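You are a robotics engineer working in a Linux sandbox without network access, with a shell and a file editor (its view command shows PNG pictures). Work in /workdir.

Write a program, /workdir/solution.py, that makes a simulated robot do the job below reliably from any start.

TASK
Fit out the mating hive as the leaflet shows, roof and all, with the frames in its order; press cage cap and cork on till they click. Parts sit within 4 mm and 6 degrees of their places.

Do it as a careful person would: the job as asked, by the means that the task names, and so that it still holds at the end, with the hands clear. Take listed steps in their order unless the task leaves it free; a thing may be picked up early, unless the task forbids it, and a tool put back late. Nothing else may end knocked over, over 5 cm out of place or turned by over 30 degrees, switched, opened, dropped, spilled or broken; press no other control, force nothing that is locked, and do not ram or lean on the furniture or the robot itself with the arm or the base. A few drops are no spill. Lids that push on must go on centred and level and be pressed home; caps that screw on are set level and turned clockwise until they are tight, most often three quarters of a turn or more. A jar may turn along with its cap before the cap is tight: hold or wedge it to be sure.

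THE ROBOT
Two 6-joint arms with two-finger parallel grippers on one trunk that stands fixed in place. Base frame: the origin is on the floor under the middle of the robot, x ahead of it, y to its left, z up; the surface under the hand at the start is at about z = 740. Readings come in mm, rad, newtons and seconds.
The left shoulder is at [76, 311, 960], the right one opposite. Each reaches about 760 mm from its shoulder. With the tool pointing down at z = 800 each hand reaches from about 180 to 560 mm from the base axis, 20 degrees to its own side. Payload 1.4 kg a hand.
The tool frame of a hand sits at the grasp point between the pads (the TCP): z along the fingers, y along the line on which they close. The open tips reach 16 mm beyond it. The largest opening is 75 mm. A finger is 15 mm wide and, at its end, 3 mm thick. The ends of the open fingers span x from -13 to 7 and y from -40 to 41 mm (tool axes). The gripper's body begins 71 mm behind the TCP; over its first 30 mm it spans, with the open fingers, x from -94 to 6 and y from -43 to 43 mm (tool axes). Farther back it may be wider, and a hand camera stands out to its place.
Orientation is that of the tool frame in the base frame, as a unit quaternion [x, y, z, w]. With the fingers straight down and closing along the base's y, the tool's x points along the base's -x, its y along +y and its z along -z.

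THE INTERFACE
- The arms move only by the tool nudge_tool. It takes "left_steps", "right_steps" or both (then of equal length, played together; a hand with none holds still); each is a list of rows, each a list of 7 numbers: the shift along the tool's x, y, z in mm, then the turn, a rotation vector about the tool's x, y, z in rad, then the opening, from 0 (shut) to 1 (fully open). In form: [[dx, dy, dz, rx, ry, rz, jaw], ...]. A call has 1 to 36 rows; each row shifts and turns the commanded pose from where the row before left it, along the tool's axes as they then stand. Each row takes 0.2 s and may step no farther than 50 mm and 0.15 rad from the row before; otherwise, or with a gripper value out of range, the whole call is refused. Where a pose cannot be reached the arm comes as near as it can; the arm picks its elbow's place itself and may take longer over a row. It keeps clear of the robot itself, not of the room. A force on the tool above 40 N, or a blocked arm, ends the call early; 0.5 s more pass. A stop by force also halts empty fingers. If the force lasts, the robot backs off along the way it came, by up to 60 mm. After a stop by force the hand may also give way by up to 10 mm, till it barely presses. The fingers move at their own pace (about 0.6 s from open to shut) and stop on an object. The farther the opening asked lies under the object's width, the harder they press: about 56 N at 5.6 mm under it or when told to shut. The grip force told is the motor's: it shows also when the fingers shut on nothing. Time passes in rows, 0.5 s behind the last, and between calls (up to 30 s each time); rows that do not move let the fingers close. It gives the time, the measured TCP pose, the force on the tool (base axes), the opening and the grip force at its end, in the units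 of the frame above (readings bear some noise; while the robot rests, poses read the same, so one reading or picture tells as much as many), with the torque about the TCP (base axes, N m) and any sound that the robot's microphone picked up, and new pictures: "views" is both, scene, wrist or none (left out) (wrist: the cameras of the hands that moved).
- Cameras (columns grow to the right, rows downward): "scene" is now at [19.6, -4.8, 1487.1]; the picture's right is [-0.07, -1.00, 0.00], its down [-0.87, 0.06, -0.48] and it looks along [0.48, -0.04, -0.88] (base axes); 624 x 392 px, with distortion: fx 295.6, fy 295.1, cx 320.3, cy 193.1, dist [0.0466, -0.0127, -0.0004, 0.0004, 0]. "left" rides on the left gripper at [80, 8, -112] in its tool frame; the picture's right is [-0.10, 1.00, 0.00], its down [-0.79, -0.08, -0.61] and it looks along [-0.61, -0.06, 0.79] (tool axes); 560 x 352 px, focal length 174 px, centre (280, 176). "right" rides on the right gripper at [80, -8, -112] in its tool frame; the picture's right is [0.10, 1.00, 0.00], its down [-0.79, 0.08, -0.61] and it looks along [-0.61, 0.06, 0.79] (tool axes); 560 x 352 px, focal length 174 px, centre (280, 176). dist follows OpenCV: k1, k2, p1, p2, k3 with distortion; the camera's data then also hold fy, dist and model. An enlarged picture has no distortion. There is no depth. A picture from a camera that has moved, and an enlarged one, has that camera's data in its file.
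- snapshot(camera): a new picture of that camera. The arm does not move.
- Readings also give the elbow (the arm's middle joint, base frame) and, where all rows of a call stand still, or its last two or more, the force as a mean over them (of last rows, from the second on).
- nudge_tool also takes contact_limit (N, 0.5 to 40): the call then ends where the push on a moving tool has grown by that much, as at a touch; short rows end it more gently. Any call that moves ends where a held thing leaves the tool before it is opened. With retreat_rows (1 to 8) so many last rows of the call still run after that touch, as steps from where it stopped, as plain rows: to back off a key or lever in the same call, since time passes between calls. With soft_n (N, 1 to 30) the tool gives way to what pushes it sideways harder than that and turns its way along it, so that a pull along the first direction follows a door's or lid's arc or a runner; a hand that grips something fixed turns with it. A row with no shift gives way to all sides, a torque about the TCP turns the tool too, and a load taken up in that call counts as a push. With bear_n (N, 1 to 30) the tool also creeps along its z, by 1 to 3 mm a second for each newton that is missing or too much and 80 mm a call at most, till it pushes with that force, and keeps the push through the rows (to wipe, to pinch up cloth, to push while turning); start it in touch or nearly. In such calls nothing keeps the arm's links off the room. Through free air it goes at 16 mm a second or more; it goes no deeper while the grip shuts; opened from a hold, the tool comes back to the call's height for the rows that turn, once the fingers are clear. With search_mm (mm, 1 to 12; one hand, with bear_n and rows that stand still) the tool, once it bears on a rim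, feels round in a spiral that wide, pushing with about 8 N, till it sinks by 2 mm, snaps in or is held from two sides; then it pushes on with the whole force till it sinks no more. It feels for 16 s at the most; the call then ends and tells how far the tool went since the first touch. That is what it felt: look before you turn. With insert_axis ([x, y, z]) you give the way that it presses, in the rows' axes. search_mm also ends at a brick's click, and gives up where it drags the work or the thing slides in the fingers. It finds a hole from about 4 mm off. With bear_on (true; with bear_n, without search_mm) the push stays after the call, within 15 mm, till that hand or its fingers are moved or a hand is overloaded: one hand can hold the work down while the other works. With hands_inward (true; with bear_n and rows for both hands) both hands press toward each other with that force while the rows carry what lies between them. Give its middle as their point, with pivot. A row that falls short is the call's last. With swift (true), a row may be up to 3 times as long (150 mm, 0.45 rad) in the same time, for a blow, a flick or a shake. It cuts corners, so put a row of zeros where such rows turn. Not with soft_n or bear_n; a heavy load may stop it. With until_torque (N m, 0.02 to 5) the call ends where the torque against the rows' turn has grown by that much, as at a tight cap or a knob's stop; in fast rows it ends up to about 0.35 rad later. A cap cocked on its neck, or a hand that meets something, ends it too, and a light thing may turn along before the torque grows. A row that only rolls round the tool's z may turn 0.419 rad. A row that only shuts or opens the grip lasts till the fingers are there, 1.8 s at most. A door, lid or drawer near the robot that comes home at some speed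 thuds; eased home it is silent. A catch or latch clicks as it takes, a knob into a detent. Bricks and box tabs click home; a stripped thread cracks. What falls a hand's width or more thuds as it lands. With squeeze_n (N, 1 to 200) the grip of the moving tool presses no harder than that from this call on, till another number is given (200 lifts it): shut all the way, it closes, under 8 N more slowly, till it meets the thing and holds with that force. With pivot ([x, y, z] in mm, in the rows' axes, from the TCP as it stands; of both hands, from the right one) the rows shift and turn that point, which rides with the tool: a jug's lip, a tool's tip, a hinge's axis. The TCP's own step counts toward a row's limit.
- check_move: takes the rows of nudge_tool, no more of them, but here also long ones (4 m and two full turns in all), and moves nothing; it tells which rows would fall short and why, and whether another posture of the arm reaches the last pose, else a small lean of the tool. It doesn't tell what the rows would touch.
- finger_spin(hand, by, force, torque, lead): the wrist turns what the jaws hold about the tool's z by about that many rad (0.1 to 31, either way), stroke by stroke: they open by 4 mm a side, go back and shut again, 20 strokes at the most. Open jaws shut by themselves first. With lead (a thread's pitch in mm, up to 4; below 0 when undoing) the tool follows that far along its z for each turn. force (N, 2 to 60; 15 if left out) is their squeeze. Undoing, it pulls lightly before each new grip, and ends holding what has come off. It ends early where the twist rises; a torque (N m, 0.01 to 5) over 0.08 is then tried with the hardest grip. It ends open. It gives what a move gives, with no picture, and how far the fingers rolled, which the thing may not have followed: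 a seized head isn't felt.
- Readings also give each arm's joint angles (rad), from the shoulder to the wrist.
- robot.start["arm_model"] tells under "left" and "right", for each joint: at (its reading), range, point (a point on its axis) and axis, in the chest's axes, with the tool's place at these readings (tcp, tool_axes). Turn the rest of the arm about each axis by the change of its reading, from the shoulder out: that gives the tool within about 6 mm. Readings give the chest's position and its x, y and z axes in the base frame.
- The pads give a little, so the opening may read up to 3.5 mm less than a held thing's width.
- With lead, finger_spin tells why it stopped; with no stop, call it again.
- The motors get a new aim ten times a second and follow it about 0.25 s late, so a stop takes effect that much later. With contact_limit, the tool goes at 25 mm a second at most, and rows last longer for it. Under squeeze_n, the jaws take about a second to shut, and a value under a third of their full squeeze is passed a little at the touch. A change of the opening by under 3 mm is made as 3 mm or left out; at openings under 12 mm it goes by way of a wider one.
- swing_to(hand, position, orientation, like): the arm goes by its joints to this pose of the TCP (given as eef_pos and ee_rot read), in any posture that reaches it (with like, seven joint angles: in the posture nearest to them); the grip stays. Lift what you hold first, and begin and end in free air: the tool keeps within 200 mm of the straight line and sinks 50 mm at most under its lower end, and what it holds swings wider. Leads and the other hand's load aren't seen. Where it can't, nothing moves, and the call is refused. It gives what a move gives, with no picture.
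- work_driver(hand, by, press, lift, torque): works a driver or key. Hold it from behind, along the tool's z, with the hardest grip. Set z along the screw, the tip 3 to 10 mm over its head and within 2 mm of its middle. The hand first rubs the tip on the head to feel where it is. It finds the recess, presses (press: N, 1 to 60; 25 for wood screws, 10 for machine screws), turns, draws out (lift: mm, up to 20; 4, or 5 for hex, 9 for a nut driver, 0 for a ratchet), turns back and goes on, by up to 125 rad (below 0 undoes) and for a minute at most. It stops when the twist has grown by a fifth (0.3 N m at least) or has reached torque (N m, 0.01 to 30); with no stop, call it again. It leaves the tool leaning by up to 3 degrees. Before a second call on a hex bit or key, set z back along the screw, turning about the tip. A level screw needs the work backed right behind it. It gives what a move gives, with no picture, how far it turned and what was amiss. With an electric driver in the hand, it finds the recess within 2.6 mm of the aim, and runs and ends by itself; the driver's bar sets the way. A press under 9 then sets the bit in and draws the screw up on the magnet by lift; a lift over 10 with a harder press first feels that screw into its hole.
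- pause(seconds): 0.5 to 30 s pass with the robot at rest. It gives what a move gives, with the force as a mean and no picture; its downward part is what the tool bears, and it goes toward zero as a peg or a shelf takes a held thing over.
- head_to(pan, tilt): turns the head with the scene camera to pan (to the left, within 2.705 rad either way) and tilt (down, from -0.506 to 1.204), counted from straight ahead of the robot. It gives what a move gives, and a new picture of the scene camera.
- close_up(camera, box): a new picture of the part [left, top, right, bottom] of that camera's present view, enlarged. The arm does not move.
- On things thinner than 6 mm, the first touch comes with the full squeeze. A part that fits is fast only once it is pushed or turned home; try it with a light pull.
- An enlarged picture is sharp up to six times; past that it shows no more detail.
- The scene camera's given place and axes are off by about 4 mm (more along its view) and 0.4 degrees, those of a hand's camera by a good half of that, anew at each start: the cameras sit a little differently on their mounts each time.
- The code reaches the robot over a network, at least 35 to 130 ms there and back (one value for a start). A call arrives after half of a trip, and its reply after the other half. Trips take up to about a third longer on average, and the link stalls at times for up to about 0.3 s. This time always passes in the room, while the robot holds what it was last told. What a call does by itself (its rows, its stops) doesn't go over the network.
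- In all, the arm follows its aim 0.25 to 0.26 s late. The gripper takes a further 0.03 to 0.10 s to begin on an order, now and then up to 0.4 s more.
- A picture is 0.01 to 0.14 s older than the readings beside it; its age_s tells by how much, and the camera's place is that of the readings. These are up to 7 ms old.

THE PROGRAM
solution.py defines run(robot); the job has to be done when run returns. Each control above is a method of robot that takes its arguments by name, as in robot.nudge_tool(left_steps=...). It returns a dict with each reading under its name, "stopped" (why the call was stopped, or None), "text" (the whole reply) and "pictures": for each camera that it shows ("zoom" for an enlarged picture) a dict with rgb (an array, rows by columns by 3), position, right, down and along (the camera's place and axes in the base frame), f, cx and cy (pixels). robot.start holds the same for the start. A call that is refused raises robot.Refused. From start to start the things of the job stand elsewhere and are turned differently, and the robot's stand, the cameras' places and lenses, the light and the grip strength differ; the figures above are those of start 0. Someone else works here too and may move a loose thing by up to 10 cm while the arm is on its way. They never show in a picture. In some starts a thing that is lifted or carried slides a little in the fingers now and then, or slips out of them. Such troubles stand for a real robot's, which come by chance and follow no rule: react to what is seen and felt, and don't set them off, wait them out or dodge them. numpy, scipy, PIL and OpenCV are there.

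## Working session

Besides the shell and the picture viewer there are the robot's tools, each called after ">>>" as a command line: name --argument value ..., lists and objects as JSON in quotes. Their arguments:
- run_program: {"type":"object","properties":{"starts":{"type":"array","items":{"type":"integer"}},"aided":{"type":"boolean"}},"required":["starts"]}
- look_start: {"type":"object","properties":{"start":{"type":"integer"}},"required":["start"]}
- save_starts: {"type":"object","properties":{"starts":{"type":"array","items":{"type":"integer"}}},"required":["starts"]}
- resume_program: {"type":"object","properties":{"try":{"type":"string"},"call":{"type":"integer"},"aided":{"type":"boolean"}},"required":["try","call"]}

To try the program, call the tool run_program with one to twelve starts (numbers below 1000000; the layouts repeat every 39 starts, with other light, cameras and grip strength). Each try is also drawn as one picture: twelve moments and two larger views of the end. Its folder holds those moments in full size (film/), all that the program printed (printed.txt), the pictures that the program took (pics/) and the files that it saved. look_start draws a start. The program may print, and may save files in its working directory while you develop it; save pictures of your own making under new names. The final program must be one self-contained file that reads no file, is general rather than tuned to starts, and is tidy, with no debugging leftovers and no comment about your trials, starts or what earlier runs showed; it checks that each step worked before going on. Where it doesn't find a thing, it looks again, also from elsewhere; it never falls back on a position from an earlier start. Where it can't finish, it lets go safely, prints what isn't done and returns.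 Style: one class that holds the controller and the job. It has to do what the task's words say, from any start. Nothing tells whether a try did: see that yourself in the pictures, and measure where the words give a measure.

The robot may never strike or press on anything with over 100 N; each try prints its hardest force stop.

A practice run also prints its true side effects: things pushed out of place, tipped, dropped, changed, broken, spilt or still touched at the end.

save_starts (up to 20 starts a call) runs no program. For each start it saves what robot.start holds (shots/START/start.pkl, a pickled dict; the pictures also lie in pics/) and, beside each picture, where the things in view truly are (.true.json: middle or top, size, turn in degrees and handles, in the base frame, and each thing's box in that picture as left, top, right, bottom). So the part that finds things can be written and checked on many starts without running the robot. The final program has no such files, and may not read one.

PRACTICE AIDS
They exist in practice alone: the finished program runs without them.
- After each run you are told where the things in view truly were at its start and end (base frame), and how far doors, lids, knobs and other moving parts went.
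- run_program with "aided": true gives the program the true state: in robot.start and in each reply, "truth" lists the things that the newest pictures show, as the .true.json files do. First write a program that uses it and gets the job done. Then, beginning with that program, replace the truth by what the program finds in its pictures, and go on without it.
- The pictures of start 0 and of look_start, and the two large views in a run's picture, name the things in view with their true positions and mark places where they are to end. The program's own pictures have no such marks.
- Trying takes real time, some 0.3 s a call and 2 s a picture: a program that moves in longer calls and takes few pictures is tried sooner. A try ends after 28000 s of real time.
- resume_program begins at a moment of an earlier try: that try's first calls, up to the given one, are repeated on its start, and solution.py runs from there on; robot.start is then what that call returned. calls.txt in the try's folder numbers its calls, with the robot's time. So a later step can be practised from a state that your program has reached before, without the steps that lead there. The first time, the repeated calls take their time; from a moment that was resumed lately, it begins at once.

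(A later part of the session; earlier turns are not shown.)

```bash
cd /workdir; cat src/72_look.py src/73_survey.py
```

```text
    # ------------------------------------------------------------ looking

    def blind_balls(self):
        return np.concatenate([np.r_[carry_balls(tool_of(arm), hand_balls(hand, arm.opening)) + [0, 0, 0, 2],
                                     arm_balls(hand, arm.q + offsets_of(arm)) + [0, 0, 0, 12]]
                               for hand, arm in self.arms.items()])

    def hand_view(self, arm, focus=None):
        """A picture from a hand, enlarged around some points if they are given."""
        arm.lens.at = eye_of(arm)
        if focus is None:
            picture = self.order("snapshot", camera=arm.hand)["pictures"][arm.hand]
        else:
            picture = self.order("close_up", camera=arm.hand, box=box_around(arm.lens, focus, 1.5, 3.2))["pictures"]["zoom"]
        view = view_of(picture, eye_of(arm), self.blind_balls())
        view.table = arm.table = balance(view, arm.table)
        view.play, view.errors = eye_play(arm)
        return view

    def head_view(self, focus):
        """A picture from the head, enlarged around some points."""
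        picture = self.order("close_up", camera="scene", box=box_around(self.head, focus, 2, 6))["pictures"]["zoom"]
        view = view_of(picture, self.head.at, self.blind_balls())
        view.table = balance(view, self.head.table)
        view.play = freedoms(view.at, [3, 3, 2, 0.15 * DEG, 0.15 * DEG, 0.15 * DEG])
        return view

    def stereo(self, arm, tool):
        """How well (0 to 1) the head would tell the place of a hand's load along the sight of that hand's camera."""
        points = carry(tool @ arm.grip, arm.held.shape.edges[:, :2].mean(1))
        blind = np.r_[carry_balls(tool, hand_balls(arm.hand, arm.opening)),
                      arm_balls(arm.hand, solve(arm.hand, tool)[0]) + [0, 0, 0, 12]]
        share = visible(Record(**{**vars(self.head), "blind": blind}), self.obstacles(arm.held), points).mean()
        return share * np.linalg.norm(np.cross(unit(points.mean(0) - self.head.at[:3, 3]), tool[:3, :3] @ CAMERA_SIGHT))

    def show(self, arm, near, base):
        """Holds a load where the head sees it well, not far from a tool pose, and looks at it together with a base."""
        middle, marks = carry(near @ arm.grip, arm.held.shape.middle), carry(base.at, base.shape.edges[:, :2].mean(1))
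        tools = (pose(middle + self.dice.uniform((-70, -70, 0), (70, 70, 90), (1500, 3)))
                 @ spin(Z, self.dice.uniform(-1.8, 1.8, 1500)) @ pose(turn=0.3 * self.dice.normal(size=(1500, 3)))
                 @ pose(-middle) @ near)
        postures, room = solve(arm.hand, tools)

        def merit(k):
            shown = in_sight(Record(**{**vars(arm.lens), "at": tools[k] @ arm.mount}), marks).mean()
            detour = span(arm.hand, postures[k], solve(arm.hand, near)[0])
            return self.stereo(arm, tools[k]).clip(max=0.6) + 0.5 * min(shown, 0.8) - detour / 2500

        some = np.flatnonzero(room > 0.15)[:400]
        some = some[self.clearance(arm, postures[some]) > 22][:150] if len(some) else some
        if len(some):
            self.travel(arm, tools[max(some, key=merit)])
            self.sight(arm, base, with_head=True)

    def showing(self, views):
        """The things of which the views should show something, the sharpest first."""
        things, finest = [thing for thing in self.obstacles() if thing.kind != "leaflet"], {}
        marks = [carry(thing.at, thing.shape.edges[:, :2].mean(1)) for thing in things]
        points, owners = np.concatenate(marks), np.repeat(np.arange(len(things)), list(map(len, marks)))
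        for view in views:
            grain = np.linalg.norm(points - view.at[:3, 3], axis=1) / view.f
            for k in np.flatnonzero(visible(view, things, points) & (grain < 2.5)):
                finest[owners[k]] = min(finest.get(owners[k], np.inf), grain[k])
        return [things[number] for number in sorted(finest, key=finest.get)]

    def match(self, views, wanted, carrier, unsure, loose, width, depth):
        """Fits the views' cameras and the wanted things to each other; the first view is the carrier's.

        An unsure thing may have slid, and if loose it may also be tilted or raised. The carrier's load may have slid
        in the fingers, along its camera's sight by depth. width widens all that. What the views don't bear out stays as it was known.
        """
        held = carrier and carrier.held
        load = self.riders(held) if held else []
        play = [([view, *load * (view is views[0])], view.play) for view in views]
        for thing in wanted:
            radius, slides = np.linalg.norm(thing.shape.half), not thing.base or thing.kind == "crown board"
            if thing is held:
                along_sight = tool_of(carrier) @ frame_of((0, 0, 0), Y, CAMERA_SIGHT)
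                twists = width * freedoms(along_sight, [2.5, 1.2, depth, 1.5 * DEG, 4 * DEG, 1.5 * DEG])
            elif thing is unsure and loose:
                twists = in_the_air(thing, 2.5 * width, width * min(2.5 / radius, 0.06))[1]
            else:
                spread = (1 + 1.5 * slides) * width if thing is unsure else 0.4 + 0.4 * slides + slides * bool(thing.base)
                twists = on_table(thing, spread, spread / radius)[1]
            play.append((self.riders(thing), twists))
        before = [thing.at for thing in wanted]
        result = fit(views, self.obstacles(), wanted, play)
        for thing, at in zip(wanted, before):
            if support(result, thing) < 0.2 and not thing.base:
                self.shift(thing, at)
        return result

    def interpret(self, views, carrier=None, unsure=None, loose=False, guesses=(), depth=2.5):
        """Matches views in several ways, each from what was known, and keeps the best fit.

        guesses are other poses from which the unsure thing may have slid; they are given the benefit of the doubt.
        """
        chief = [thing for thing in (carrier and carrier.held, unsure) if thing]
        wanted = chief + [thing for thing in self.showing(views) if not among(thing, chief)][:8]
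        members = [*views, *self.obstacles()]
        known, best = [member.at for member in members], None
        for guess, width in (*[(guess, 1) for guess in guesses], (None, 1), (None, 3)):
            if width > 1 and best.merit > WELL_BORNE + 0.03:
                break
            for member, at in zip(members, known):
                member.at = at
            if guess is not None:
                self.shift(unsure, guess)
            if carrier:
                self.follow(carrier, carrier.first_grip)
            result = self.match(views, wanted, carrier, unsure, loose and guess is None, width, depth)
            result.merit = np.mean([support(result, thing) for thing in chief] or [support(result)]) + 0.04 * (guess is not None)
            if not best or result.merit > best.merit + 0.03:
                best, best.views, best.poses = result, views, [member.at for member in members]
        for member, at in zip(members, best.poses):
            member.at = at
        return best

    def look(self, arm, focus=None, with_head=False, **doubts):
        """Takes a picture from a hand and learns from it where the hand, its load and the things around are; gives the fit."""
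        views = [self.hand_view(arm, focus)]
        if with_head:
            shown = [corners_of(thing) for thing in (arm.held, doubts.get("unsure")) if thing]
            views.append(self.head_view(np.concatenate(shown)))
        gauged = arm.held and with_head and self.stereo(arm, tool_of(arm)) > FAIR_STEREO
        result = self.interpret(views, arm, depth=0.5 if arm.held and is_small(arm.held) and not gauged else 2.5, **doubts)
        if support(result) > 0.2:
            errors, arm.calibrated = views[0].errors, True
            arm.error = arm.error + errors @ result.amounts[:6]
            arm.doubt = arm.doubt - 0.9 * errors @ (np.eye(6) - result.covariance[:6, :6]) @ errors.T
        if arm.held:
            if support(result, arm.held) > 0.25:
                arm.grip = inverse(tool_of(arm)) @ arm.held.at
            if mismatch(arm.held.kind, arm.grip, arm.first_grip) > 8 or gauged and support(result, arm.held) > 0.33:
                arm.first_grip = arm.grip
            self.follow(arm, arm.grip)
        return result

    def sight(self, arm, thing, **options):
        """Looks at a thing that the hand is about to work on; it may have been moved meanwhile."""
        before = thing.at
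        result = self.look(arm, unsure=thing, loose=not thing.base and not lies_firmly(thing), **options)
        if support(result, thing) < WELL_BORNE and not thing.base:
            views = [result.views[0], self.head_view(around(thing.at, 170))]
            if max(self.refind(thing, views, 125), support(result, thing) - 0.05) < 0.22 and thing.kind != "box":
                self.forget(thing)
                raise RuntimeError(f"the {thing.name} is gone")
        if mismatch(thing.kind, thing.at, before) > 22:
            raise RuntimeError(f"the {thing.name} isn't where it was")

    def refind(self, thing, views, reach):
        """Searches views for a thing that has slid from its known place; gives how well its pose is then borne out."""
        others, centre = self.obstacles(thing), pose(middle_of(thing) * [1, 1, 0])
        rest = spin(Z, -heading(thing.at)) @ inverse(centre) @ thing.at
        known = credit(proof(views, self.obstacles(), thing))
        found = search(views, others, thing.kind, [rest], centre[:2, 3], (reach, reach))
        if found and credit(found.proof) > max(known + 0.08, 0.35):
            self.shift(thing, nearest(thing.kind, found.at, thing.at))
            return credit(found.proof)
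        return known

    def face(self, points, needs, arms):
        """Brings the best of some hands to where its camera shows the neediest points; gives that arm."""
        options = [choose_viewpoint(arm, points, needs, self.obstacles(), self.lost.values(), self.dice) for arm in arms]
        best = max(options, key=lambda option: option.merit)
        self.travel(best.arm, best.tool)
        return best.arm


    # ------------------------------------------------------------ surveying

    def overview(self):
        """Views of the whole table from the head: a sharp one, stitched from enlarged parts, and a wide one."""
        for arm in self.arms.values():
            self.park(arm)
        if self.head:
            picture = self.order("snapshot", camera="scene")["pictures"]["scene"]
        else:
            picture = self.order("head_to", pan=0, tilt=0.95)["pictures"]["scene"]
        wide = view_of(picture, self.head.at if self.head else camera_pose(picture), self.blind_balls())
        pixels = project(wide, OVERVIEW)[0].clip(0, wide.size)
        tile = np.ceil((np.ptp(pixels, axis=0) / [24, 10]).max()) * np.array([8, 5])
        first = (pixels.min(0) + pixels.max(0) - tile * [3, 2]).clip(0, 2 * (wide.size - tile * [3, 2])) // 2
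        tiles = [self.order("close_up", camera="scene", box=np.r_[corner, corner + tile].astype(int).tolist())["pictures"]["zoom"]
                 for corner in first + tile * list(product(range(3), range(2)))]
        sharp = view_of(stitch(tiles), wide.at, wide.blind)
        sharp.table = wide.table = balance(sharp, TABLE_TONE)
        self.head = wide
        return sharp, wide

    def align(self, view):
        """Fits the head's pose and the things to each other; their sizes tell how the head stands to the table."""
        wanted = [thing for thing in self.things.values() if thing.kind != "leaflet" and not thing.base]
        play = [(self.riders(thing), on_table(thing, 15, 3 * DEG)[1]) for thing in wanted]
        play.append(([view], freedoms(view.at, [3, 3, 5, 0.4 * DEG, 0.4 * DEG, 0.4 * DEG])))
        fit([view], list(self.things.values()), wanted, play, (2, 2, 2))
        self.head.at = view.at

    def seek(self, names, views, least, attitudes=rests_of):
        """Searches views for missing things and keeps those that earn some credit, best first; gives the doubtful finds.

        A lost thing may lie in any of its attitudes near where it was last.
        """
        finds = {name: find(views, self.obstacles(), KINDS[name]) for name in names if name not in self.things}
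        for part in (part for part in STEPS if part.name in finds.keys() & self.lost.keys() and part.base in self.things):
            seat = self.things[part.base].at @ part.seat
            if np.linalg.norm((seat - self.lost[part.name].at)[:2, 3]) < 80:
                seated = tried(views, self.obstacles(), part.kind, seat, on_table, 2 * DEG, 1.4)
                finds[part.name] = best_of([finds[part.name], seated])
        for name in finds.keys() & self.lost.keys():
            if not finds[name] or credit(finds[name].proof) < SURE:
                finds[name] = best_of([finds[name], search(views, self.obstacles(), KINDS[name], attitudes(KINDS[name]),
                                                           self.lost[name].at[:2, 3], (170, 170), fallen=True)])
        doubtful = []
        for name, thing in sorted(((n, t) for n, t in finds.items() if t), key=lambda entry: -credit(entry[1].proof)):
            if credit(thing.proof) > least and fits_in(thing.kind, thing.at, self.obstacles(), 6):
                thing.name, self.things[name] = name, thing
                self.lost.pop(name, None)
            else:
                thing.name = name
                doubtful.append(thing)
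        return doubtful

    def peek(self, points, needs, arms):
        """Looks from the best of some hands at the neediest points; gives a wide view and an enlarged one."""
        arm = self.face(points, needs, arms)
        if not arm.calibrated:
            self.look(arm)
        wide = self.look(arm).views[0]
        gains = needs * sharpness(wide, self.obstacles(), points)
        centre = points[np.argmax((np.linalg.norm(points[:, None] - points, axis=2) < 100) @ gains)]
        return [wide, self.hand_view(arm, around(pose(centre), 110))]

    def recheck(self, view):
        """Follows the loose things that have slid, and forgets those that should show but don't."""
        for thing in self.obstacles():
            if thing.base or thing.kind == "leaflet" or proof([view], self.obstacles(), thing).share < 0.5:
                continue
            before = thing.at
            result = fit([view], self.obstacles(), [thing], [(self.riders(thing), on_table(thing, 4, 2 * DEG)[1])])
            if support(result, thing) < 0.3:
                self.shift(thing, before)
            if thing.kind in ("box", *CLEARING) and credit(proof([view], self.obstacles(), thing)) < FAIR:
                if self.refind(thing, [view], 125) < 0.15 and thing.kind != "box":
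                    self.forget(thing)

    def worth_a_look(self, unseen, doubtful, uncalibrated):
        """Points that the next look should show, and how much each is needed."""
        marks = [(thing.at[:3, 3] + 1.02 * (corner - thing.at[:3, 3]), 0.3 * uncalibrated)
                 for thing in self.obstacles() for corner in corners_of(thing)[:8]]
        marks += [(corners_of(thing).max(0) * Z + middle_of(thing) * [1, 1, 0], 60 * credit(thing.proof)) for thing in doubtful]
        spots = np.c_[TABLE_SPOTS, heights_at(TABLE_SPOTS, self.obstacles()) + 10]
        needs = (spots[:, 2] < TABLE + 15) * (0.1 if self.lost else 1.0)
        for heap in self.lost.values():
            needs += 3 * np.exp(-((TABLE_SPOTS - heap.at[:2, 3]) ** 2).sum(1) / 120 ** 2)
        return np.array([*spots, *(point for point, _ in marks)]), np.r_[needs * unseen, [need for _, need in marks]]

    def survey(self):
        """Looks over the table, from the head and then from the hands, till every part is found."""
        sharp, wide = self.overview()
        self.recheck(sharp)
        views, unseen, first = [sharp], np.ones(len(TABLE_SPOTS)), self.ground is None
        for turn in range(9):
            doubtful = self.seek(list(self.lost), views, SURE + 0.1 * (not turn) - 0.03 * turn, leanings if turn in (2, 3, 6) else rests_of)
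            for name in LARGE:
                if name not in self.lost and (name != "feeder" or "rack" in self.things) and (first or name in PARTS):
                    doubtful += self.seek([name], views + [wide] * (name == "leaflet"), FAIR - 0.02 * turn)
            if first and not turn:
                self.align(sharp)
            doubtful += self.seek([name for name in SMALL if name not in self.lost], views, SURE - 0.025 * turn)
            missing = [name for name in (KINDS if first and turn < 4 else PARTS) if name not in self.things]
            uncalibrated = [arm for arm in self.arms.values() if not arm.calibrated]
            if not missing and not uncalibrated:
                self.ground = find_table(wide) if first else self.ground
                return True
            for thing in doubtful if turn > 1 else ():
                if thing.name in SMALL and (first or thing.name not in self.lost):
                    self.lost[thing.name] = heap_of(thing, self.obstacles())
            if first and turn == 2 and "guard" in missing and "parts block" in self.things:
                self.lost["guard"] = heap_of(self.things["parts block"], self.obstacles())
            points, needs = self.worth_a_look(unseen, doubtful, bool(uncalibrated))
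            if not turn:
                unseen *= 1 - 0.9 * sharpness(sharp, self.obstacles(), points[:len(unseen)])
                points, needs = self.worth_a_look(unseen, doubtful, bool(uncalibrated))
            views[1:] = self.peek(points, needs, uncalibrated or self.arms.values())
            unseen *= 1 - 0.9 * sharpness(views[-1], self.obstacles(), points[:len(unseen)])
        raise RuntimeError("nothing is seen of the " + ", ".join(missing))
```

```bash
cd /workdir; cat src/75_handle.py src/77_slide.py src/78_job.py
```

```text
    # ------------------------------------------------------------ taking and putting

    def pinch(self, thing, move):
        """Brings the fingers round a thing and shuts them."""
        arm, self.at_hand = self.arms[move.hand], (grasps_of(thing.kind), move.tool)
        self.travel(arm, thing.at @ move.tool @ BACKING[-1], move.openings[0])
        self.sight(arm, thing)
        weights = miss_weights((thing.at @ move.tool)[:3, 2], 0.7, 25)
        self.glide(arm, [thing.at @ move.tool @ BACKING[2]])
        self.settle(arm, thing.at @ move.tool @ BACKING[2], 8 * Z, weights, 2.5, 2)
        self.sight(arm, thing, focus=around(thing.at @ move.tool, 45))
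        goal = thing.at @ move.tool
        self.settle(arm, goal @ BACKING[2], 8 * Z, weights, 1.6, 4)
        for target in (goal @ BACKING[1], goal):
            self.glide(arm, [target], 6, no_loads)
            if (inverse(target) @ tool_of(arm))[2, 3] < -7:
                raise RuntimeError(f"the fingers met something by the {thing.name}")
        self.settle(arm, goal, 8 * Z, weights, 1.6, 3)
        self.set_jaws(arm, 0)
        if abs(arm.opening - move.width + 1) > min(3.5, move.width / 2 + 0.5):
            raise RuntimeError(f"the {thing.name} isn't between the fingers")
        return arm

    def take(self, thing, move):
        """Grasps a thing and lifts it clear."""
        arm = self.pinch(thing, move)
        off = inverse(tool_of(arm)) @ thing.at @ move.tool
        thing.base = None
        arm.held, arm.width, arm.origin, arm.way_out = thing, arm.opening, move, []
        arm.grip = arm.first_grip = pose(off[:3, 3] * [1, 0, 1], turn_of(off) * Y) @ inverse(move.tool)
        if len(move.leave) > 1:
            self.glide(arm, pose(move.leave[1:, :3, 3] - move.leave[0, :3, 3]) @ tool_of(arm))
        return arm

    def let_go(self, arm, opening):
        """Opens the fingers and draws them back."""
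        self.relax(arm)
        arm.held = None
        self.set_jaws(arm, opening)
        arm.sag, arm.jump = np.zeros(6), JUMP
        back = tool_of(arm) @ BACKING
        balls = carry_balls(back, hand_balls(arm.hand, arm.opening))
        margins = np.minimum(gaps(balls, self.obstacles(), 2.0).min(1), off_robot(balls) - 8)
        free = np.minimum.accumulate((solve(arm.hand, back)[1] > -0.03) & (margins > margins[0] - 3))
        if free[1]:
            self.glide(arm, back[free][1:])

    def feed(self, arm, at, point, lag=5.5):
        """Brings the held thing to a pose, in short strides at first; gives how far a point of it has stayed behind."""
        goal, point = at @ inverse(arm.grip), carry(arm.grip, point)
        way = carry(goal, point) - carry(tool_of(arm), point)
        length, weights = np.linalg.norm(way), miss_weights(Z, 1, max(np.linalg.norm(arm.held.shape.half), 40))

        def behind(target):
            return (carry(target, point) - carry(tool_of(arm), point)) @ unit(way)

        for done in [*(done for done in (3, 6, 9, 12) if done < length - 2), length]:
            target = pose((done - length) * unit(way)) @ goal
            if behind(target) > 14:
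                self.glide(arm, [pose(-4 * unit(way)) @ target], 8, no_loads)
            for _ in range(2 * int(behind(target) < 16)):
                self.nudge(arm, np.linspace(arm.aim, correction(arm, target, point, weights).aim, 3)[1:])
                if behind(target) < lag - 1.3:
                    break
            else:
                break
        return behind(goal)

    def press(self, arm, force, till_click):
        """Pushes with the fingers, harder and harder up to a force."""
        start, postures = arm.aim, arm.q + offsets_of(arm)
        for newtons in np.arange(np.linalg.norm(force), 0, -6)[::-1]:
            if till_click and clicked(self.heard):
                break
            aim = start + give(arm.hand, postures, wrench_at(tool_of(arm)[:3, 3], newtons * unit(force)))
            try:
                self.nudge(arm, [(arm.aim + aim) / 2, aim, aim])
            except RuntimeError:
                break

    def set_down(self, arm, way, opening):
        """Puts the held thing on the table, or back where it was."""
        thing = arm.held
        self.travel(arm, way[-1] @ inverse(arm.grip))
        for attempt in range(3):
            if attempt:
                self.relax(arm)
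                self.glide(arm, [way[-1] @ inverse(arm.grip)], 8, no_loads)
            self.look(arm, with_head=bool(attempt))
            self.settle(arm, way[-1] @ inverse(arm.grip), carry(arm.grip, thing.shape.middle), miss_weights(Z, 0.3, 60), 2.5, 3)
            if self.feed(arm, pose(-2.5 * Z) @ way[0], thing.shape.middle) < 11:
                break
        self.let_go(arm, opening)
        thing.at = pose((middle_of(thing) - carry(way[0], thing.shape.middle)) * [1, 1, 0]) @ way[0]
        self.sight(arm, thing)

    def line_up(self, arm, target, at, point, weights, within):
        """Looks and corrects till a point of the held thing stays where a pose in a target's axes wants it."""
        for turn in range(4):
            goal, tip = target.at @ at @ inverse(arm.grip), carry(arm.grip, point)
            if turn and correction(arm, goal, tip, weights).miss < 1.3 * within:
                break
            self.settle(arm, goal, tip, weights, within if turn else 2.5)
            if turn < 3:
                focus = np.r_[corners_of(arm.held), around(arm.held.at @ pose(point), 40)]
                self.look(arm, focus, with_head=True, unsure=target)

    def insert(self, arm, part, way, gates, engaged):
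        """Brings the held part in along its way (in its base's axes); where it catches, it is drawn back and aimed anew."""
        thing, base, radius = arm.held, self.things[part.base], np.linalg.norm(arm.held.shape.half[:2])
        aside, outward = np.array([X, np.cross(X, part.outward)]), base.at[:3, :3] @ part.outward
        weights, home = miss_weights(outward, 0.4, max(radius, 15)), np.allclose(way[0, :3, 3], part.seat[:3, 3], atol=1)
        self.heard, arm.way_out = "", base.at @ way
        for gate in sorted(gates, reverse=True):
            point, beyond = gates[gate], max([other for other in gates if other < gate], default=0)
            target = self.things[part.guide] if part.guide and beyond else base
            marks = way if target is base else inverse(SEATS[target.name]) @ way
            for attempt in range(4):
                dither = pose(1.1 * attempt ** 0.5 * np.array([np.cos(2.4 * attempt), np.sin(2.4 * attempt)]) @ aside)
                if attempt:
                    depth = (carry(target.at @ marks[gate], point) - carry(thing.at, point)) @ outward
                    self.relax(arm)
                    self.glide(arm, [pose(depth * outward) @ tool_of(arm)], 8, no_loads)
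                elif engaged:
                    squared = base.at @ way[0]
                    squared[:3, 3] += carry(thing.at, point) - carry(squared, point)
                    self.glide(arm, [squared @ inverse(arm.grip)], 4, no_loads)
                elif gate == max(gates):
                    self.glide(arm, [target.at @ marks[gate] @ inverse(arm.grip)], 8, no_loads)
                if attempt or not engaged:
                    self.line_up(arm, target, dither @ marks[gate], point, weights, 1.5 if radius > 120 or beyond else 1.0)
                    if gate > beyond + 1:
                        self.glide(arm, target.at @ dither @ marks[gate - 1:beyond:-1] @ inverse(arm.grip), 3, no_loads)
                end = marks[beyond] if beyond else pose(-1.5 * part.outward) @ dither @ marks[0]
                if self.feed(arm, target.at @ end, point, part.lag) < part.lag:
                    break
            else:
                raise RuntimeError(f"the {thing.name} doesn't go in")
        if home:
            self.press(arm, -part.push * outward, part.push == CLICKING_PUSH)
        if part.push == CLICKING_PUSH:
            if not clicked(self.heard):
                raise RuntimeError(f"the {thing.name} doesn't click")
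            self.clicked.add(part.name)
        if part.name == "crown board":
            self.line_up(arm, base, way[0], 0 * Z, miss_weights(Z, 0, radius), 1.2)

    # ------------------------------------------------------------ sliding

    def drag(self, thing, route):
        """Pinches a thing and slides it along as much of a route as one hold allows."""
        stroke = choose_stroke(thing.kind, route, self.obstacles(thing) + self.riders(thing)[1:])
        if not stroke:
            raise RuntimeError(f"no hand can slide the {thing.name}")
        arm = self.pinch(thing, stroke)
        grip = inverse(tool_of(arm)) @ thing.at
        try:
            self.glide(arm, stroke.join[1:] @ inverse(grip), 8,
                       lambda tools: drag_loads(thing.kind, tools @ grip, carry(tools, 10 * Z)))
        finally:
            at = tool_of(arm) @ grip
            self.shift(thing, pose((*at[:2, 3], TABLE), heading(at) * Z))
        self.let_go(arm, stroke.openings[1])
        self.sight(arm, thing)

    def shove(self, thing, stroke):
        """Moves a thing with a stroke of the shut fingers."""
        arm, self.at_hand = self.arms[stroke.hand], (stroke.options, stroke.tool)
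        way, change = inverse(thing.at) @ stroke.way, inverse(stroke.poses[0]) @ stroke.poses[-1]
        above = pose(8 * Z * stroke.bearing)
        self.travel(arm, above @ stroke.way[0] @ BACKING[-1], 0)
        self.sight(arm, thing)
        way = thing.at @ way
        self.glide(arm, [above @ way[0] @ BACKING[1]], 8)
        self.settle(arm, above @ way[0] @ BACKING[1], 12 * Z, miss_weights(Z, 1, 15), 2, 3)
        self.glide(arm, [above @ way[0], way[0]], 5, no_loads)
        direction = unit((way[-1] - way[0])[:3, 3])
        force = RUBS.get(thing.kind, 0.3) * direction + stroke.bearing * BEARING * (0.6 * direction - Z)
        self.glide(arm, way[1:], 6, lambda tools: wrench_at(carry(tools, 12 * Z), force))
        start, thing.at = thing.at, thing.at @ change
        self.relax(arm)
        self.glide(arm, above @ pose(-5 * direction * (not stroke.bearing)) @ tool_of(arm) @ BACKING[[0, 1, 3]])
        result = self.look(arm, with_head=True, unsure=thing, guesses=between(start, thing.at, [0.75, 0.5, 0]))
        if support(result, thing) < WELL_BORNE + 0.15:
            self.refind(thing, result.views, 70)
        if mismatch(thing.kind, thing.at, start) < mismatch(thing.kind, thing.at, start @ change):
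            shun(*self.at_hand)

    # ------------------------------------------------------------ the job

    def stops_for(self, thing, kept_clear=(), rests=1):
        """Ways to set a thing down, in its first few rests, that leave the floor before the entrance free."""
        due = self.due()[0]
        apron = [body("apron", self.things["box"].at)] * (due in STEPS[:2] and (due.name != thing.name or bool(kept_clear)))
        return [way for rest in rests_of(thing.kind)[:rests]
                for way in free_stops(thing.kind, rest, self.obstacles(thing), [*apron, *kept_clear], self.ground)]

    def open_ways(self, thing, ways, ignored):
        loose = [other for other in self.obstacles(thing, *ignored) if other.kind in CLEARING and not other.base]
        return [way for way in ways if gaps(carry_balls(way, filling(thing.kind)), loose).min() > 0]

    def plan(self, thing, goals, ignored=()):
        """The moves that take a thing to one of some ways, were some other things gone; None if there are none."""
        obstacles, upright = self.obstacles(thing, *ignored), thing.at[2, :3] @ rests_of(thing.kind)[0][2, :3] > 0.9
        return choose_moves(grasps_of(thing.kind), lifting_way(thing.kind, thing.at, obstacles), self.open_ways(thing, goals, ignored),
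                            partial(self.stops_for, thing, rests=1 if upright else 4), obstacles, self.ground)

    @staticmethod
    def can_lift(thing, obstacles):
        return bool(best_hold(grasps_of(thing.kind), lifting_way(thing.kind, thing.at, obstacles), obstacles))

    def plan_shoves(self, thing, goals, ignored=()):
        """Strokes that bring a thing to where a hand can take it, and then the moves to its goals; None if there are none."""
        grasps, obstacles = grasps_of(thing.kind), self.obstacles(thing, *ignored)
        goals = [way for way in self.open_ways(thing, goals, ignored) if len(goals) > 1 or best_hold(grasps, way, obstacles)]
        if not goals or corners_of(thing)[:, 2].min() > TABLE + 3:
            return None
        priors = np.tile(np.where(np.isfinite(rough_costs(grasps, turned_about(thing))).any((0, 1)), DETOUR, np.inf), (2, 1))
        if len(goals) == 1:
            balls = carry_balls(goals[0][0] @ grasps.tools, hand_balls("left", grasps.widths + 9))
            suited = np.isfinite(rough_costs(grasps, goals)[0]) & (gaps(balls, obstacles).min(1) > 1)
            priors -= DETOUR * np.repeat(suited.reshape(2, -1, grasps.alike).any(2), grasps.alike, axis=1)
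        chains = ((chain, body(thing.kind, chain[-1].poses[-1], thing.name))
                  for chain in choose_shoves(thing, priors + grasps.costs, obstacles, self.ground))
        for _, (chain, shoved_thing) in zip(range(8), (pair for pair in chains if self.can_lift(pair[1], obstacles))):
            moves = self.plan(shoved_thing, goals, ignored)
            if moves:
                return chain + moves
        return None

    def move_to_stop(self, thing, move):
        self.set_down(self.take(thing, move), move.join, move.openings[1])

    def clear_away(self, thing, kept_clear, staying):
        """Takes a loose thing a step toward a place where it is out of the way; tells whether it could."""
        if thing.kind == "box":
            stand = choose_stand(self.things, self.ground, staying, kept_clear)
            return len(stand.route) > 1 and self.move_box(stand, staying)
        stops = self.stops_for(thing, kept_clear) or self.stops_for(thing, kept_clear[-2:])
        moves = self.plan(thing, stops)
        if moves:
            self.move_to_stop(thing, moves[0])
        return bool(moves) or self.unblock(thing, stops, staying)

    def unblock(self, thing, goals, staying):
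        """Shoves a thing that no hand can bring to its goals, or clears away what keeps the hand off; tells whether it could."""
        ends = np.array([[*middle_of(thing), 0], *[[*way[-1, :3, 3], 0] for way in goals if len(goals) == 1]])
        near = [other for other in self.obstacles(thing, *staying) if not other.base and gaps(ends, [other], 240.0).min() < 240]
        loose = sorted((other for other in near if other.kind in CLEARING), key=lambda other: -CLEARING[other.kind])
        boxes = [other for other in near if other.kind == "box"]
        planners = [self.plan, self.plan_shoves]
        for ignored, planner in list(product([[], *filter(None, (loose, boxes and boxes + loose))], planners))[1:]:
            found = planner(thing, goals, ignored)
            if not found:
                continue
            aside = [other for other in ignored if gaps(carry_balls(other.at, filling(other.kind)), lanes_of(thing, found)).min() > 5]
            for spared in [aside, *([other] for other in ignored)]:
                fewer = [other for other in ignored if not among(other, spared)]
                without = 0 < len(fewer) < len(ignored) and planner(thing, goals, fewer)
                ignored, found = (fewer, without) if without else (ignored, found)
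            if not ignored:
                self.shove(thing, found[0])
                return True
            if len(staying) < 3 and any(self.clear_away(other, lanes_of(thing, found), [*staying, thing]) for other in ignored[::-1]):
                return True
        return False

    def slide_rack(self, thing):
        """Slides the rack, just once and a little, away from a thing that it may shut in; tells whether it did."""
        rack = self.things.get("rack")
        if not rack or self.rack_slid:
            return False
        places = {other.name: carry(inverse(rack.at), middle_of(other)) for other in self.obstacles(rack)}
        hanging = [self.things[name] for name, place in places.items() if (np.abs(place[:2]) < (125, 55)).all()]
        route = rack.at @ pose(np.outer(np.linspace(0, -np.sign(places[thing.name][1]) * RACK_LEEWAY, 6), Y))
        margins = gaps(carry_balls(route, filling("rack")), self.obstacles(rack, *hanging), 0.0).min(1)
        route = route[np.minimum.accumulate(margins > margins[0] - 3)]
        if len(route) < 4 or among(thing, hanging) or np.linalg.norm(places[thing.name]) > 400:
            return False
        for other in hanging:
            other.base = "rack"
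        try:
            self.drag(rack, route)
        finally:
            self.rack_slid = mismatch("rack", rack.at, route[0]) > 10
            for other in hanging:
                other.base = None
        return True

    def shut_in(self, stand):
        """The loose parts that no hand could take when they are due, were the box at the end of its route."""
        fixed, hive = [thing for thing in self.obstacles() if thing.name not in PARTS], [body("box", stand.route[-1])]
        for part in STEPS:
            thing = self.things[part.name]
            if not thing.base and part.kind in CLEARING and self.fetched.count(part.name) < 4:
                if not self.can_lift(thing, fixed + hive) and (CLEARING[part.kind] < 20 or self.can_lift(thing, fixed)):
                    yield thing
            if part.name == "crown board":
                hive.append(body("roof", stand.route[-1] @ SEATS["roof"]))

    def move_box(self, stand, staying, fetched=()):
        """Clears one thing out of the box's way, or else slides the box along its route; tells whether it could."""
        kept_clear = [body("box", at) for at in stand.route] + [body("apron", stand.route[-1])]
        for thing in [*stand.blockers, *fetched]:
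            self.fetched.append(thing.name)
            if self.clear_away(thing, kept_clear, staying and [*staying, self.things["box"]]):
                return True
        if len(stand.route) > 1 and not stand.blockers:
            self.drag(self.things["box"], smoothed(stand.route))
            return True
        return False

    def place_box(self):
        """Turns and slides the box toward where the arms can work on it; tells whether it already stands there."""
        stuck = []
        while len(stuck) < 4:
            stand = choose_stand(self.things, self.ground, stuck)
            if self.move_box(stand, [], [] if stuck else list(self.shut_in(stand))):
                return False
            if not stand.blockers:
                break
            stuck += stand.blockers
        return True

    def fetch_shut_in(self):
        """Fetches one of the parts that the closed hive would shut in; tells whether none is left."""
        stand = Record(route=self.things["box"].at[None], blockers=[])
        return not self.move_box(stand, [], list(self.shut_in(stand)))

    def fit_part(self, part):
        """Takes a part a step toward its seat; tells whether it is there."""
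        thing, base = self.things[part.name], self.things[part.base]
        seat, gate = base.at @ part.seat, min(part.gates)
        shift, turn = off_seat(part.kind, thing.at, seat)
        engaged = (np.linalg.norm(turn) < 22 * DEG and np.linalg.norm(np.cross(shift, part.outward)) < 13
                   and np.linalg.norm(shift) < part.depth + 8)
        if engaged:
            way, gates = np.array([part.seat, *part.way[1:gate + 1]]), {gate: part.gates[gate]}
            moves = choose_moves(grasps_of(part.kind), thing.at[None], [base.at @ way], list, self.obstacles(thing), self.ground)
        else:
            way, gates = part.way, part.gates
            moves = self.plan(thing, [base.at @ way])
        if not moves or len(moves) > 1:
            if moves:
                self.move_to_stop(thing, moves[0])
            elif not (self.unblock(thing, [base.at @ way], [self.things["box"]]) or self.slide_rack(thing)
                      or not self.things["crown board"].base and not self.place_box()):
                self.forget(thing)
                raise RuntimeError(f"no hand can bring the {part.name} to its place")
            return False
        way = inverse(base.at) @ moves[0].join
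        arm = self.take(thing, moves[0])
        if not engaged:
            if is_small(thing) and self.stereo(arm, base.at @ way[max(gates)] @ inverse(arm.grip)) < 1.3 * FAIR_STEREO:
                self.show(arm, base.at @ way[-1] @ inverse(arm.grip), base)
            self.travel(arm, base.at @ way[-1] @ inverse(arm.grip))
            self.sight(arm, base, with_head=True)
            self.glide(arm, base.at @ way[:max(gates):-1] @ inverse(arm.grip))
        self.insert(arm, part, way, gates, engaged and shift @ part.outward > 2.5)
        self.let_go(arm, moves[0].openings[1])
        return self.inspect(part, arm)

    def sits_right(self, part):
        """Tells whether a part is on its seat, as far as it is known, and if so notes that it is fitted."""
        thing, seat = self.things[part.name], self.things[part.base].at @ part.seat
        shift, turn = off_seat(part.kind, thing.at, seat)
        shift -= min(shift @ part.outward, 0) * part.outward
        level = np.abs(carry(thing.at, thing.shape.hull)[:, 2] - carry(seat, thing.shape.hull)[:, 2]).max() < 4.5
        placed = np.linalg.norm(shift[:2]) < part.play and abs(turn[2]) * thing.shape.half[:2].max() < part.play + 0.5
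        if part.push == CLICKING_PUSH:
            level, placed, shift = part.name in self.clicked, np.linalg.norm(shift) < 12, 0 * shift
        thing.base = part.base if level and placed else None
        if thing.base:
            self.shift(thing, nearest(part.kind, seat @ pose(shift * [1, 1, 0], turn * Z), thing.at))
        return bool(thing.base)

    def inspect(self, part, arm=None):
        """Looks at a part that has been put, in doubt also from elsewhere; tells whether it sits right."""
        thing, base = self.things[part.name], self.things[part.base]
        thing.base = None
        for again in (False, True):
            seat = nearest(part.kind, base.at @ part.seat, thing.at)
            focus, doubts = np.r_[corners_of(thing), around(seat, 30)], {"unsure": thing, "loose": True, "guesses": [seat]}
            if again:
                points = carry(seat, thing.shape.edges[:, :2].mean(1))
                arm = self.face(points, np.ones(len(points)), self.arms.values())
                self.look(arm)
            if arm:
                shown = support(self.look(arm, focus, with_head=True, **doubts), thing)
            else:
                shown = support(self.interpret([self.head_view(np.r_[focus, corners_of(base)])], **doubts), thing)
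            if (shown > 0.25 or again and part.name in self.clicked) and self.sits_right(part):
                return True
            if arm and shown > (0.2 if again else WELL_BORNE):
                return False
        self.forget(thing)
        raise RuntimeError(f"the {part.name} doesn't show at its place")

    def look_over(self, parts):
        """Inspects fitted parts once more, from the head; those that have shifted are due again."""
        for part in parts:
            if self.things[part.name].base:
                for arm in self.arms.values():
                    self.park(arm)
                self.inspect(part)
        return True
```

```bash
cd /workdir; cat src/79_run.py src/70_robot.py src/68_control.py
```

```text
    # ------------------------------------------------------------ getting out of trouble

    def free_hand(self, arm):
        """Puts back what a hand still holds, or else opens it, and parks it."""
        if arm.parked:
            return
        self.relax(arm)
        if arm.held and arm.opening > max(arm.width - 4, 1.5) and len(arm.origin.leave) > 1:
            way, arm.way_out = arm.way_out, []
            if len(way):
                outer = way[np.linalg.norm((way - way[0])[:, :3, 3], axis=1) > np.linalg.norm((arm.held.at - way[0])[:3, 3])]
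                self.glide(arm, np.r_[outer[:-1], way[-1:]] @ inverse(arm.grip), 8, no_loads)
            self.set_down(arm, arm.origin.leave, arm.origin.openings[0])
        else:
            if arm.held and len(arm.origin.leave) > 1:
                self.forget(arm.held)
            self.let_go(arm, max(arm.jaw, arm.opening + 10))
        self.park(arm)

    def persist(self, action):
        """Repeats an action till it tells that its aim is met, recovering from troubles; tells whether it was met."""
        troubles, shaken = 0, False
        for _ in range(24):
            try:
                if shaken:
                    for arm in self.arms.values():
                        self.free_hand(arm)
                    self.survey()
                shaken, self.at_hand = False, None
                if action():
                    return True
            except RuntimeError as trouble:
                print(f"Trouble: {trouble}.")
                if self.at_hand:
                    shun(*self.at_hand)
                troubles, shaken, self.at_hand = troubles + 1, True, None
                if troubles > 7:
                    break
        return False

    def give_up(self):
        """Leaves both hands empty and clear, as far as that can be done."""
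        for arm, _ in product(self.arms.values(), range(3)):
            try:
                self.free_hand(arm)
            except RuntimeError as trouble:
                print(f"Trouble: {trouble}.")

    def due(self):
        return [part for part in STEPS if part.name not in self.things or not self.things[part.name].base]

    def run(self):
        going = self.persist(self.survey) and self.persist(self.place_box)
        for _ in range(len(STEPS) + 6):
            if going and self.due():
                part = self.due()[0]
                going = ((part.name != "crown board" or self.persist(self.fetch_shut_in))
                         and self.persist(partial(self.fit_part, part))
                         and self.persist(partial(self.look_over, RECHECKS.get(part.name, []))))
        self.give_up()
        print("Not fitted: " + ", ".join(part.name for part in self.due()) + "." if self.due() else "The hive is fitted out.")


def run(robot):
    HiveFitter(robot).run()
# ---------------------------------------------------------------- the controller and the job

PARKING = {hand: pose((130, 560 * side, 1000), (0, np.pi, 0)) for hand, side in SIDE.items()}
OVERVIEW = np.array([(300, 640, TABLE), (300, -660, TABLE), (190, 0, TABLE), (800, 0, TABLE + 90)])
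TABLE_SPOTS = np.array(list(product(np.arange(230, 830, 25), np.arange(-575.0, 576, 25))))
LARGE = ("box", "roof", "crown board", "leaflet", "foundation frame", "honey frame", "brood frame", "second brood frame",
         "rack", "feeder", "parts block")
SMALL = ("cap", "cork", "landing board", "float", "cage", "guard")
FAIR_STEREO = 0.3
PARTS = ("box", *(part.name for part in STEPS))
KINDS = {name: name for name in LARGE + SMALL} | {part.name: part.kind for part in STEPS}


class HiveFitter:
    """Keeps track of the arms and of the things on the table, and fits out the hive.

    A move that goes wrong raises RuntimeError; the job then frees its hands, looks again and plans anew.
    """

    def __init__(self, robot):
        self.robot = robot
        self.arms = {hand: new_arm(hand, robot.start) for hand in HANDS}
        self.head = None
        self.things = {}
        self.lost = {}
        self.ground = None
        self.at_hand = None
        self.fetched = []
        self.rack_slid = False
        self.clicked = set()
        self.heard = ""
        self.dice = np.random.default_rng(0)
        grasps_of.cache_clear()
        strokes_of.cache_clear()

    def obstacles(self, *but):
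        """The known things but for some, and what has been fitted on those."""
        names = {rider.name for thing in but if thing for rider in self.riders(thing)}
        return [thing for thing in self.things.values() if thing.name not in names]

    def riders(self, base):
        """A thing and all that has been fitted on it."""
        return [base] + [rider for thing in self.things.values() if thing.base == base.name for rider in self.riders(thing)]

    def shift(self, thing, at):
        change = at @ inverse(thing.at)
        for rider in self.riders(thing):
            rider.at = change @ rider.at

    def follow(self, arm, grip):
        if arm.held:
            self.shift(arm.held, tool_of(arm) @ grip)

    def forget(self, thing):
        """Drops what was known of a thing; the arms keep off the place where it was last till it is found."""
        for rider in self.riders(thing):
            del self.things[rider.name]
            self.lost[rider.name] = heap_of(rider, self.obstacles())
            self.clicked.discard(rider.name)

    # ------------------------------------------------------------ moving

    def order(self, control, **arguments):
        """Calls one of the robot's controls and takes in the readings."""
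        try:
            reply = getattr(self.robot, control)(**arguments)
        except self.robot.Refused as refusal:
            raise RuntimeError(f"{control} was refused: {refusal}") from refusal
        for hand, arm in self.arms.items():
            if hand + "_opening" in reply:
                note_posture(arm, joints_of(reply, hand))
                arm.opening = reply[hand + "_opening"]
                self.follow(arm, arm.grip)
        self.heard += "".join(line for line in reply.get("text", "").splitlines() if line.startswith("heard"))
        return reply

    def swing(self, arm, aim):
        at = forward(arm.hand, aim)
        self.order("swing_to", hand=arm.hand, position=at[:3, 3].tolist(),
                   orientation=Rotation.from_matrix(at[:3, :3]).as_quat().tolist())
        arm.aim = aim

    def relax(self, arm):
        """Sets an arm's aim to where it is, so that it presses on nothing."""
        self.swing(arm, within_limits(arm.q + arm.sag))

    def nudge(self, arm, aims, **options):
        aims = within_limits(aims)
        rows = rows_through(forward(arm.hand, np.r_[[arm.aim], aims]), arm.jaw)
        arm.aim, arm.parked = aims[-1], False
        for first in range(0, len(rows), 36):
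            reply = self.order("nudge_tool", **{arm.hand + "_steps": rows[first:first + 36]}, **options)
            if reply["stopped"] or "out of reach" in reply["text"]:
                arm.aim = arm.q
                self.relax(arm)
                raise RuntimeError(f"the {arm.hand} arm was {reply['stopped'] or 'short of its aim'}")

    def drive(self, arm, path, speed, loads=None):
        """Leads an arm along postures. loads gives the wrenches for tool poses in touch; in free air it learns its lag."""
        start = arm.q
        path = paced(arm.hand, np.r_[[start], path - offsets_of(arm)], speed)
        aims, senses = aims_for(arm, path)
        if loads:
            path = np.r_[[start], path] + offsets_of(arm)
            aims += [give(arm.hand, q, wrench) for q, wrench in zip(path, loads(forward(arm.hand, path)))]
        self.nudge(arm, aims)
        if not loads:
            lag = (arm.aim - arm.q - arm.sag - senses * arm.slack) * (senses * (arm.q - start) > 0.03)
            arm.slack = (arm.slack + 0.1 * senses * lag).clip(0.5 * SLACK, 2 * SLACK)
            arm.sag = arm.sag + (0.5 if arm.held else 0.1) * lag

    def glide(self, arm, poses, speed=12, loads=None):
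        """Leads the tool in straight lines through poses."""
        corners = [tool_of(arm), *poses]
        line = np.concatenate([between(a, b, np.linspace(0, 1, 7)[1:]) for a, b in zip(corners, corners[1:])])
        self.drive(arm, postures_for(arm, line), speed, loads)

    def settle(self, arm, goal, point, weights, within, tries=5):
        """Corrects the arm till a point on the tool is where the goal would put it."""
        for _ in range(tries):
            start, mend = arm.q, correction(arm, goal, point, weights)
            if mend.miss < within:
                return
            self.nudge(arm, [(arm.aim + mend.aim) / 2, mend.aim])
            moved = (arm.q - start) * np.sign(mend.turns)
            arm.jump = np.where(moved > 0.001, np.maximum(JUMP, (arm.jump + moved - np.abs(mend.turns)) / 2), arm.jump)

    def clearance(self, arm, postures):
        """How far an arm and its load would stay, in each of some postures, from all that they must keep off."""
        own, tools = hand_balls(arm.hand, max(arm.opening, arm.jaw)), forward(arm.hand, postures)
        as_read = off_robot(carry_balls(forward(arm.hand, postures - offsets_of(arm)), own))
        if arm.held:
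            own = np.r_[own, carry_balls(arm.grip, filling(arm.held.kind))]
        balls = np.concatenate([carry_balls(tools, own), arm_balls(arm.hand, postures)[..., 3:, :]], -2)
        margins = [gaps(balls, [*self.obstacles(arm.held), *self.lost.values()]).min(-1), over_table(balls),
                   off_robot(balls), as_read, (780 - np.abs(balls[..., 1]) - balls[..., 3]).min(-1)]
        if arm.held:
            margins.append(-10 - off_table(carry(tools @ arm.grip, [arm.held.shape.middle]), self.ground))
        return np.min(margins, axis=0)

    def travel(self, arm, goal, opening=None):
        """Takes the tool through free air to a pose, the other arm out of its way."""
        if goal is not PARKING[arm.hand]:
            self.park(self.arms[OTHER[arm.hand]])
        arm.jaw = arm.jaw if opening is None else min(opening, FULL_OPENING)
        end, clearance = postures_for(arm, goal[None])[0], partial(self.clearance, arm)
        for _ in range(3):
            path = find_path(arm.hand, arm.q + offsets_of(arm), end, clearance, self.dice)
            if path is not None:
                return self.drive(arm, np.concatenate([np.linspace(a, b, 6)[1:] for a, b in zip(path, path[1:])]),
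                                  26 if arm.held else 34)
            if not self.edge_away(arm):
                break
        raise RuntimeError(f"the {arm.hand} arm finds no way")

    def edge_away(self, arm):
        """Moves an arm a little, to where it has more room; tells whether there is such a place."""
        start = arm.q + offsets_of(arm)
        nearby = within_limits(arm.q + 0.05 * self.dice.normal(size=(500, 6)), 0.05) + offsets_of(arm)
        margins = self.clearance(arm, np.linspace(start, nearby, 4))
        best = margins.sum(0).argmax()
        if margins[-1, best] < margins[0, best] + 2:
            return False
        self.drive(arm, nearby[[best]], 6, no_loads)
        return True

    def park(self, arm):
        if not arm.parked:
            self.travel(arm, PARKING[arm.hand])
            arm.parked = True

    def set_jaws(self, arm, opening):
        arm.jaw = min(opening, FULL_OPENING)
        self.nudge(arm, [arm.aim] * 2)
# ---------------------------------------------------------------- steering a soft arm
# An arm's error has 18 parts: each joint's fixed offset and passing drift, then its camera's shift and turn.

SLACK = np.array([0.25, 1.1, 0.9, 1.1, 0.8, 0.85]) * DEG  # how far friction holds each joint behind its aim
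JUMP = np.array([0.1, 0.17, 0.2, 0.27, 0.13, 0.12]) * DEG  # how unevenly each joint slips
MOST_LEAD = 5 * DEG  # how far an aim may run ahead of a joint that is held back
STIFFNESS = np.array([80e3, 80e3, 80e3, 10e3, 10e3, 10e3])  # N mm a rad
DRIFT = 0.4 * DEG
ERROR_SPREADS = np.r_[np.array([1.0, 1.8, 2.0, 2.2, 2.0, 2.2]) * DEG, np.full(6, DRIFT), 2, 2, 2, np.full(3, 0.3 * DEG)]
JOINT_CHOICES = np.array(list(product((0, 1), repeat=6)), float)


def joints_of(reply, hand):
    q, side = reply[hand + "_joint angles"], SIDE[hand]
    return np.array([-side * q[0], q[1], q[3], q[4], side * (q[5] - np.pi / 2), -side * q[6]])


def new_arm(hand, start):
    q = joints_of(start, hand)
    usual = solve(hand, pose((400, 150 * SIDE[hand], 820), (0, np.pi, 0)))[0]
    tip = np.c_[point_rates(hand, usual, forward(hand, usual)[:3, 3])[:3], np.zeros((3, 12))]
    return Record(hand=hand, q=q, aim=q, slack=SLACK, jump=JUMP, sag=np.zeros(6), jaw=FULL_OPENING, opening=FULL_OPENING,
                  mount=inverse(forward(hand, q)) @ camera_pose(start["pictures"][hand]), error=np.zeros(18),
                  doubt=np.linalg.inv(np.diag(ERROR_SPREADS ** -2.0) + tip.T @ tip / 7 ** 2), table=TABLE_TONE,
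                  lens=view_of(start["pictures"][hand], pose()), parked=False, calibrated=False,
                  held=None, width=0.0, grip=None, first_grip=None, origin=None, way_out=[])


def offsets_of(arm):
    return arm.error[:6] + arm.error[6:12]


def tool_of(arm):
    return forward(arm.hand, arm.q + offsets_of(arm))


def eye_of(arm):
    return tool_of(arm) @ arm.mount @ pose(arm.error[12:15], arm.error[15:])


def note_posture(arm, q):
    """Takes new joint readings; the drift of a joint that has moved is no longer known."""
    kept = np.r_[np.ones(6), np.exp(-np.abs(q - arm.q) / 0.15), np.ones(6)]
    arm.q, arm.error = q, arm.error * kept
    arm.doubt = arm.doubt * np.outer(kept, kept) + np.diag((1 - kept ** 2) * DRIFT ** 2 + (0.015 * ERROR_SPREADS) ** 2)


def eye_play(arm):
    """The twists by which a hand's camera may be off, and the arm's error that goes with each."""
    joints = joint_twists(arm.hand, arm.q + offsets_of(arm))
    rates = np.c_[joints, joints, freedoms(eye_of(arm), np.ones(6))]
    twists = np.linalg.cholesky(rates @ arm.doubt @ rates.T)
    return twists, np.linalg.solve(twists, rates @ arm.doubt).T


def point_rates(hand, q, point):
    """How each joint shifts a point that rides on the tool, and how it turns the tool."""
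    twists = joint_twists(hand, q)
    return np.r_[twists[:3] + np.cross(twists[3:].T, point).T, twists[3:]]


def within_limits(aims, margin=0.012):
    return np.clip(aims, np.maximum(JOINT_LOW + margin, [-9, -9, ELBOW_CRANK + 0.1, -9, -9, -9]), JOINT_HIGH - margin)


def postures_for(arm, tools):
    """Postures that bring the TCP to the places of some poses, turned as near to them as the joints allow."""
    reached = tools
    for _ in range(5):
        reached = np.concatenate([reached[..., :3], tools[..., 3:]], -1)
        postures = within_limits(solve(arm.hand, reached)[0] - offsets_of(arm), 0.035) + offsets_of(arm)
        reached = forward(arm.hand, postures)
    misses = inverse(tools) @ reached
    if np.linalg.norm(misses[:, :3, 3], axis=1).max() > 8 or np.linalg.norm(turn_of(misses), axis=1).max() > 14 * DEG:
        raise RuntimeError(f"the {arm.hand} arm doesn't reach")
    return postures


def rows_through(poses, jaw):
    """Rows for nudge_tool that lead through poses."""
    rows = []
    for start, end in zip(poses, poses[1:]):
        count = int(max(np.linalg.norm(end[:3, 3] - start[:3, 3]) / 48, np.linalg.norm(turn_of(inverse(start) @ end)) / 0.145))
        marks = between(start, end, np.linspace(0, 1, count + 2))
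        steps = inverse(marks[:-1]) @ marks[1:]
        rows += np.c_[steps[:, :3, 3], turn_of(steps), np.full(count + 1, jaw / FULL_OPENING)].tolist()
    return rows


def paced(hand, path, speed):
    """A posture for each row along a path, at a speed in mm a row, easing in and out."""
    lengths = np.r_[0, np.cumsum(span(hand, path[:-1], path[1:]) + 1e-6)]
    tools = forward(hand, path)
    travel = max(np.linalg.norm(np.diff(tools[:, :3, 3], axis=0), axis=1).sum(), 0.6 * lengths[-1])
    count = int(travel / speed) + 2
    strides = np.minimum(np.arange(count) + 0.8, np.arange(count)[::-1] + 0.5).clip(max=2.5)
    marks = np.cumsum(strides) / strides.sum() * lengths[-1]
    return np.array([np.interp(marks, lengths, angles) for angles in path.T]).T


def aims_for(arm, path):
    """Aims that run ahead of a path by as much as friction holds the joints back; and how each joint ends."""
    reached, senses = arm.q, [np.zeros(6)]
    for q in path:
        moved = np.abs(q - reached) > 0.0014
        senses.append(np.where(moved, np.sign(q - reached), senses[-1]))
        reached = np.where(moved, q, reached)
    senses = np.array(senses[1:] + senses[-1:])
    leads = np.where(senses == 0, 0.6 * (arm.aim - arm.q - arm.sag), senses * arm.slack)
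    leads[0] *= 0.75
    return np.r_[[arm.q], path] + arm.sag + leads, senses[-1]


def give(hand, q, wrench):
    """How far the aim must lie beyond a posture for the tool to exert a wrench."""
    return wrench @ joint_twists(hand, q) / STIFFNESS


def no_loads(tools):
    return np.zeros((len(tools), 6))


def clicked(heard):
    return "snap" in heard or "click" in heard


def correction(arm, goal, point, weights):
    """The weighted miss of a point on the tool, and the turns and the aim that mend it with the joints that suit best."""
    at = tool_of(arm)
    miss = weights @ np.r_[carry(goal, point) - carry(at, point), turn_of(goal @ inverse(at))]
    rates = weights @ point_rates(arm.hand, arm.q + offsets_of(arm), carry(at, point))
    chosen = rates * JOINT_CHOICES[:, None]
    turns = np.linalg.solve(np.swapaxes(chosen, 1, 2) @ chosen + 60 * np.eye(6), (miss @ chosen)[..., None])[..., 0]
    senses, lead = np.sign(turns), (arm.aim - arm.q - arm.sag).clip(-MOST_LEAD, MOST_LEAD)
    leads = np.where(senses == 0, 0.6 * lead, np.where(lead * senses > 0.6 * arm.slack, lead, 0.7 * senses * arm.slack))
    aims = arm.q + turns + arm.sag + leads
    possible = turns + (within_limits(aims) - aims) * JOINT_CHOICES
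    left = ((miss - possible @ rates.T) ** 2).sum(1) + 0.5 * JOINT_CHOICES @ ((rates * arm.jump) ** 2).sum(0)
    best = 1 + left[1:].argmin()
    return Record(miss=np.linalg.norm(miss), turns=turns[best], aim=aims[best])


def miss_weights(axis, along, radius):
    """Weights for a miss: less along an axis than across it, and a turn counts by how far it moves a radius."""
    weights = np.diag([1.0, 1, 1, radius, radius, radius])
    weights[:3, :3] -= (1 - along) * np.outer(axis, axis)
    return weights
```

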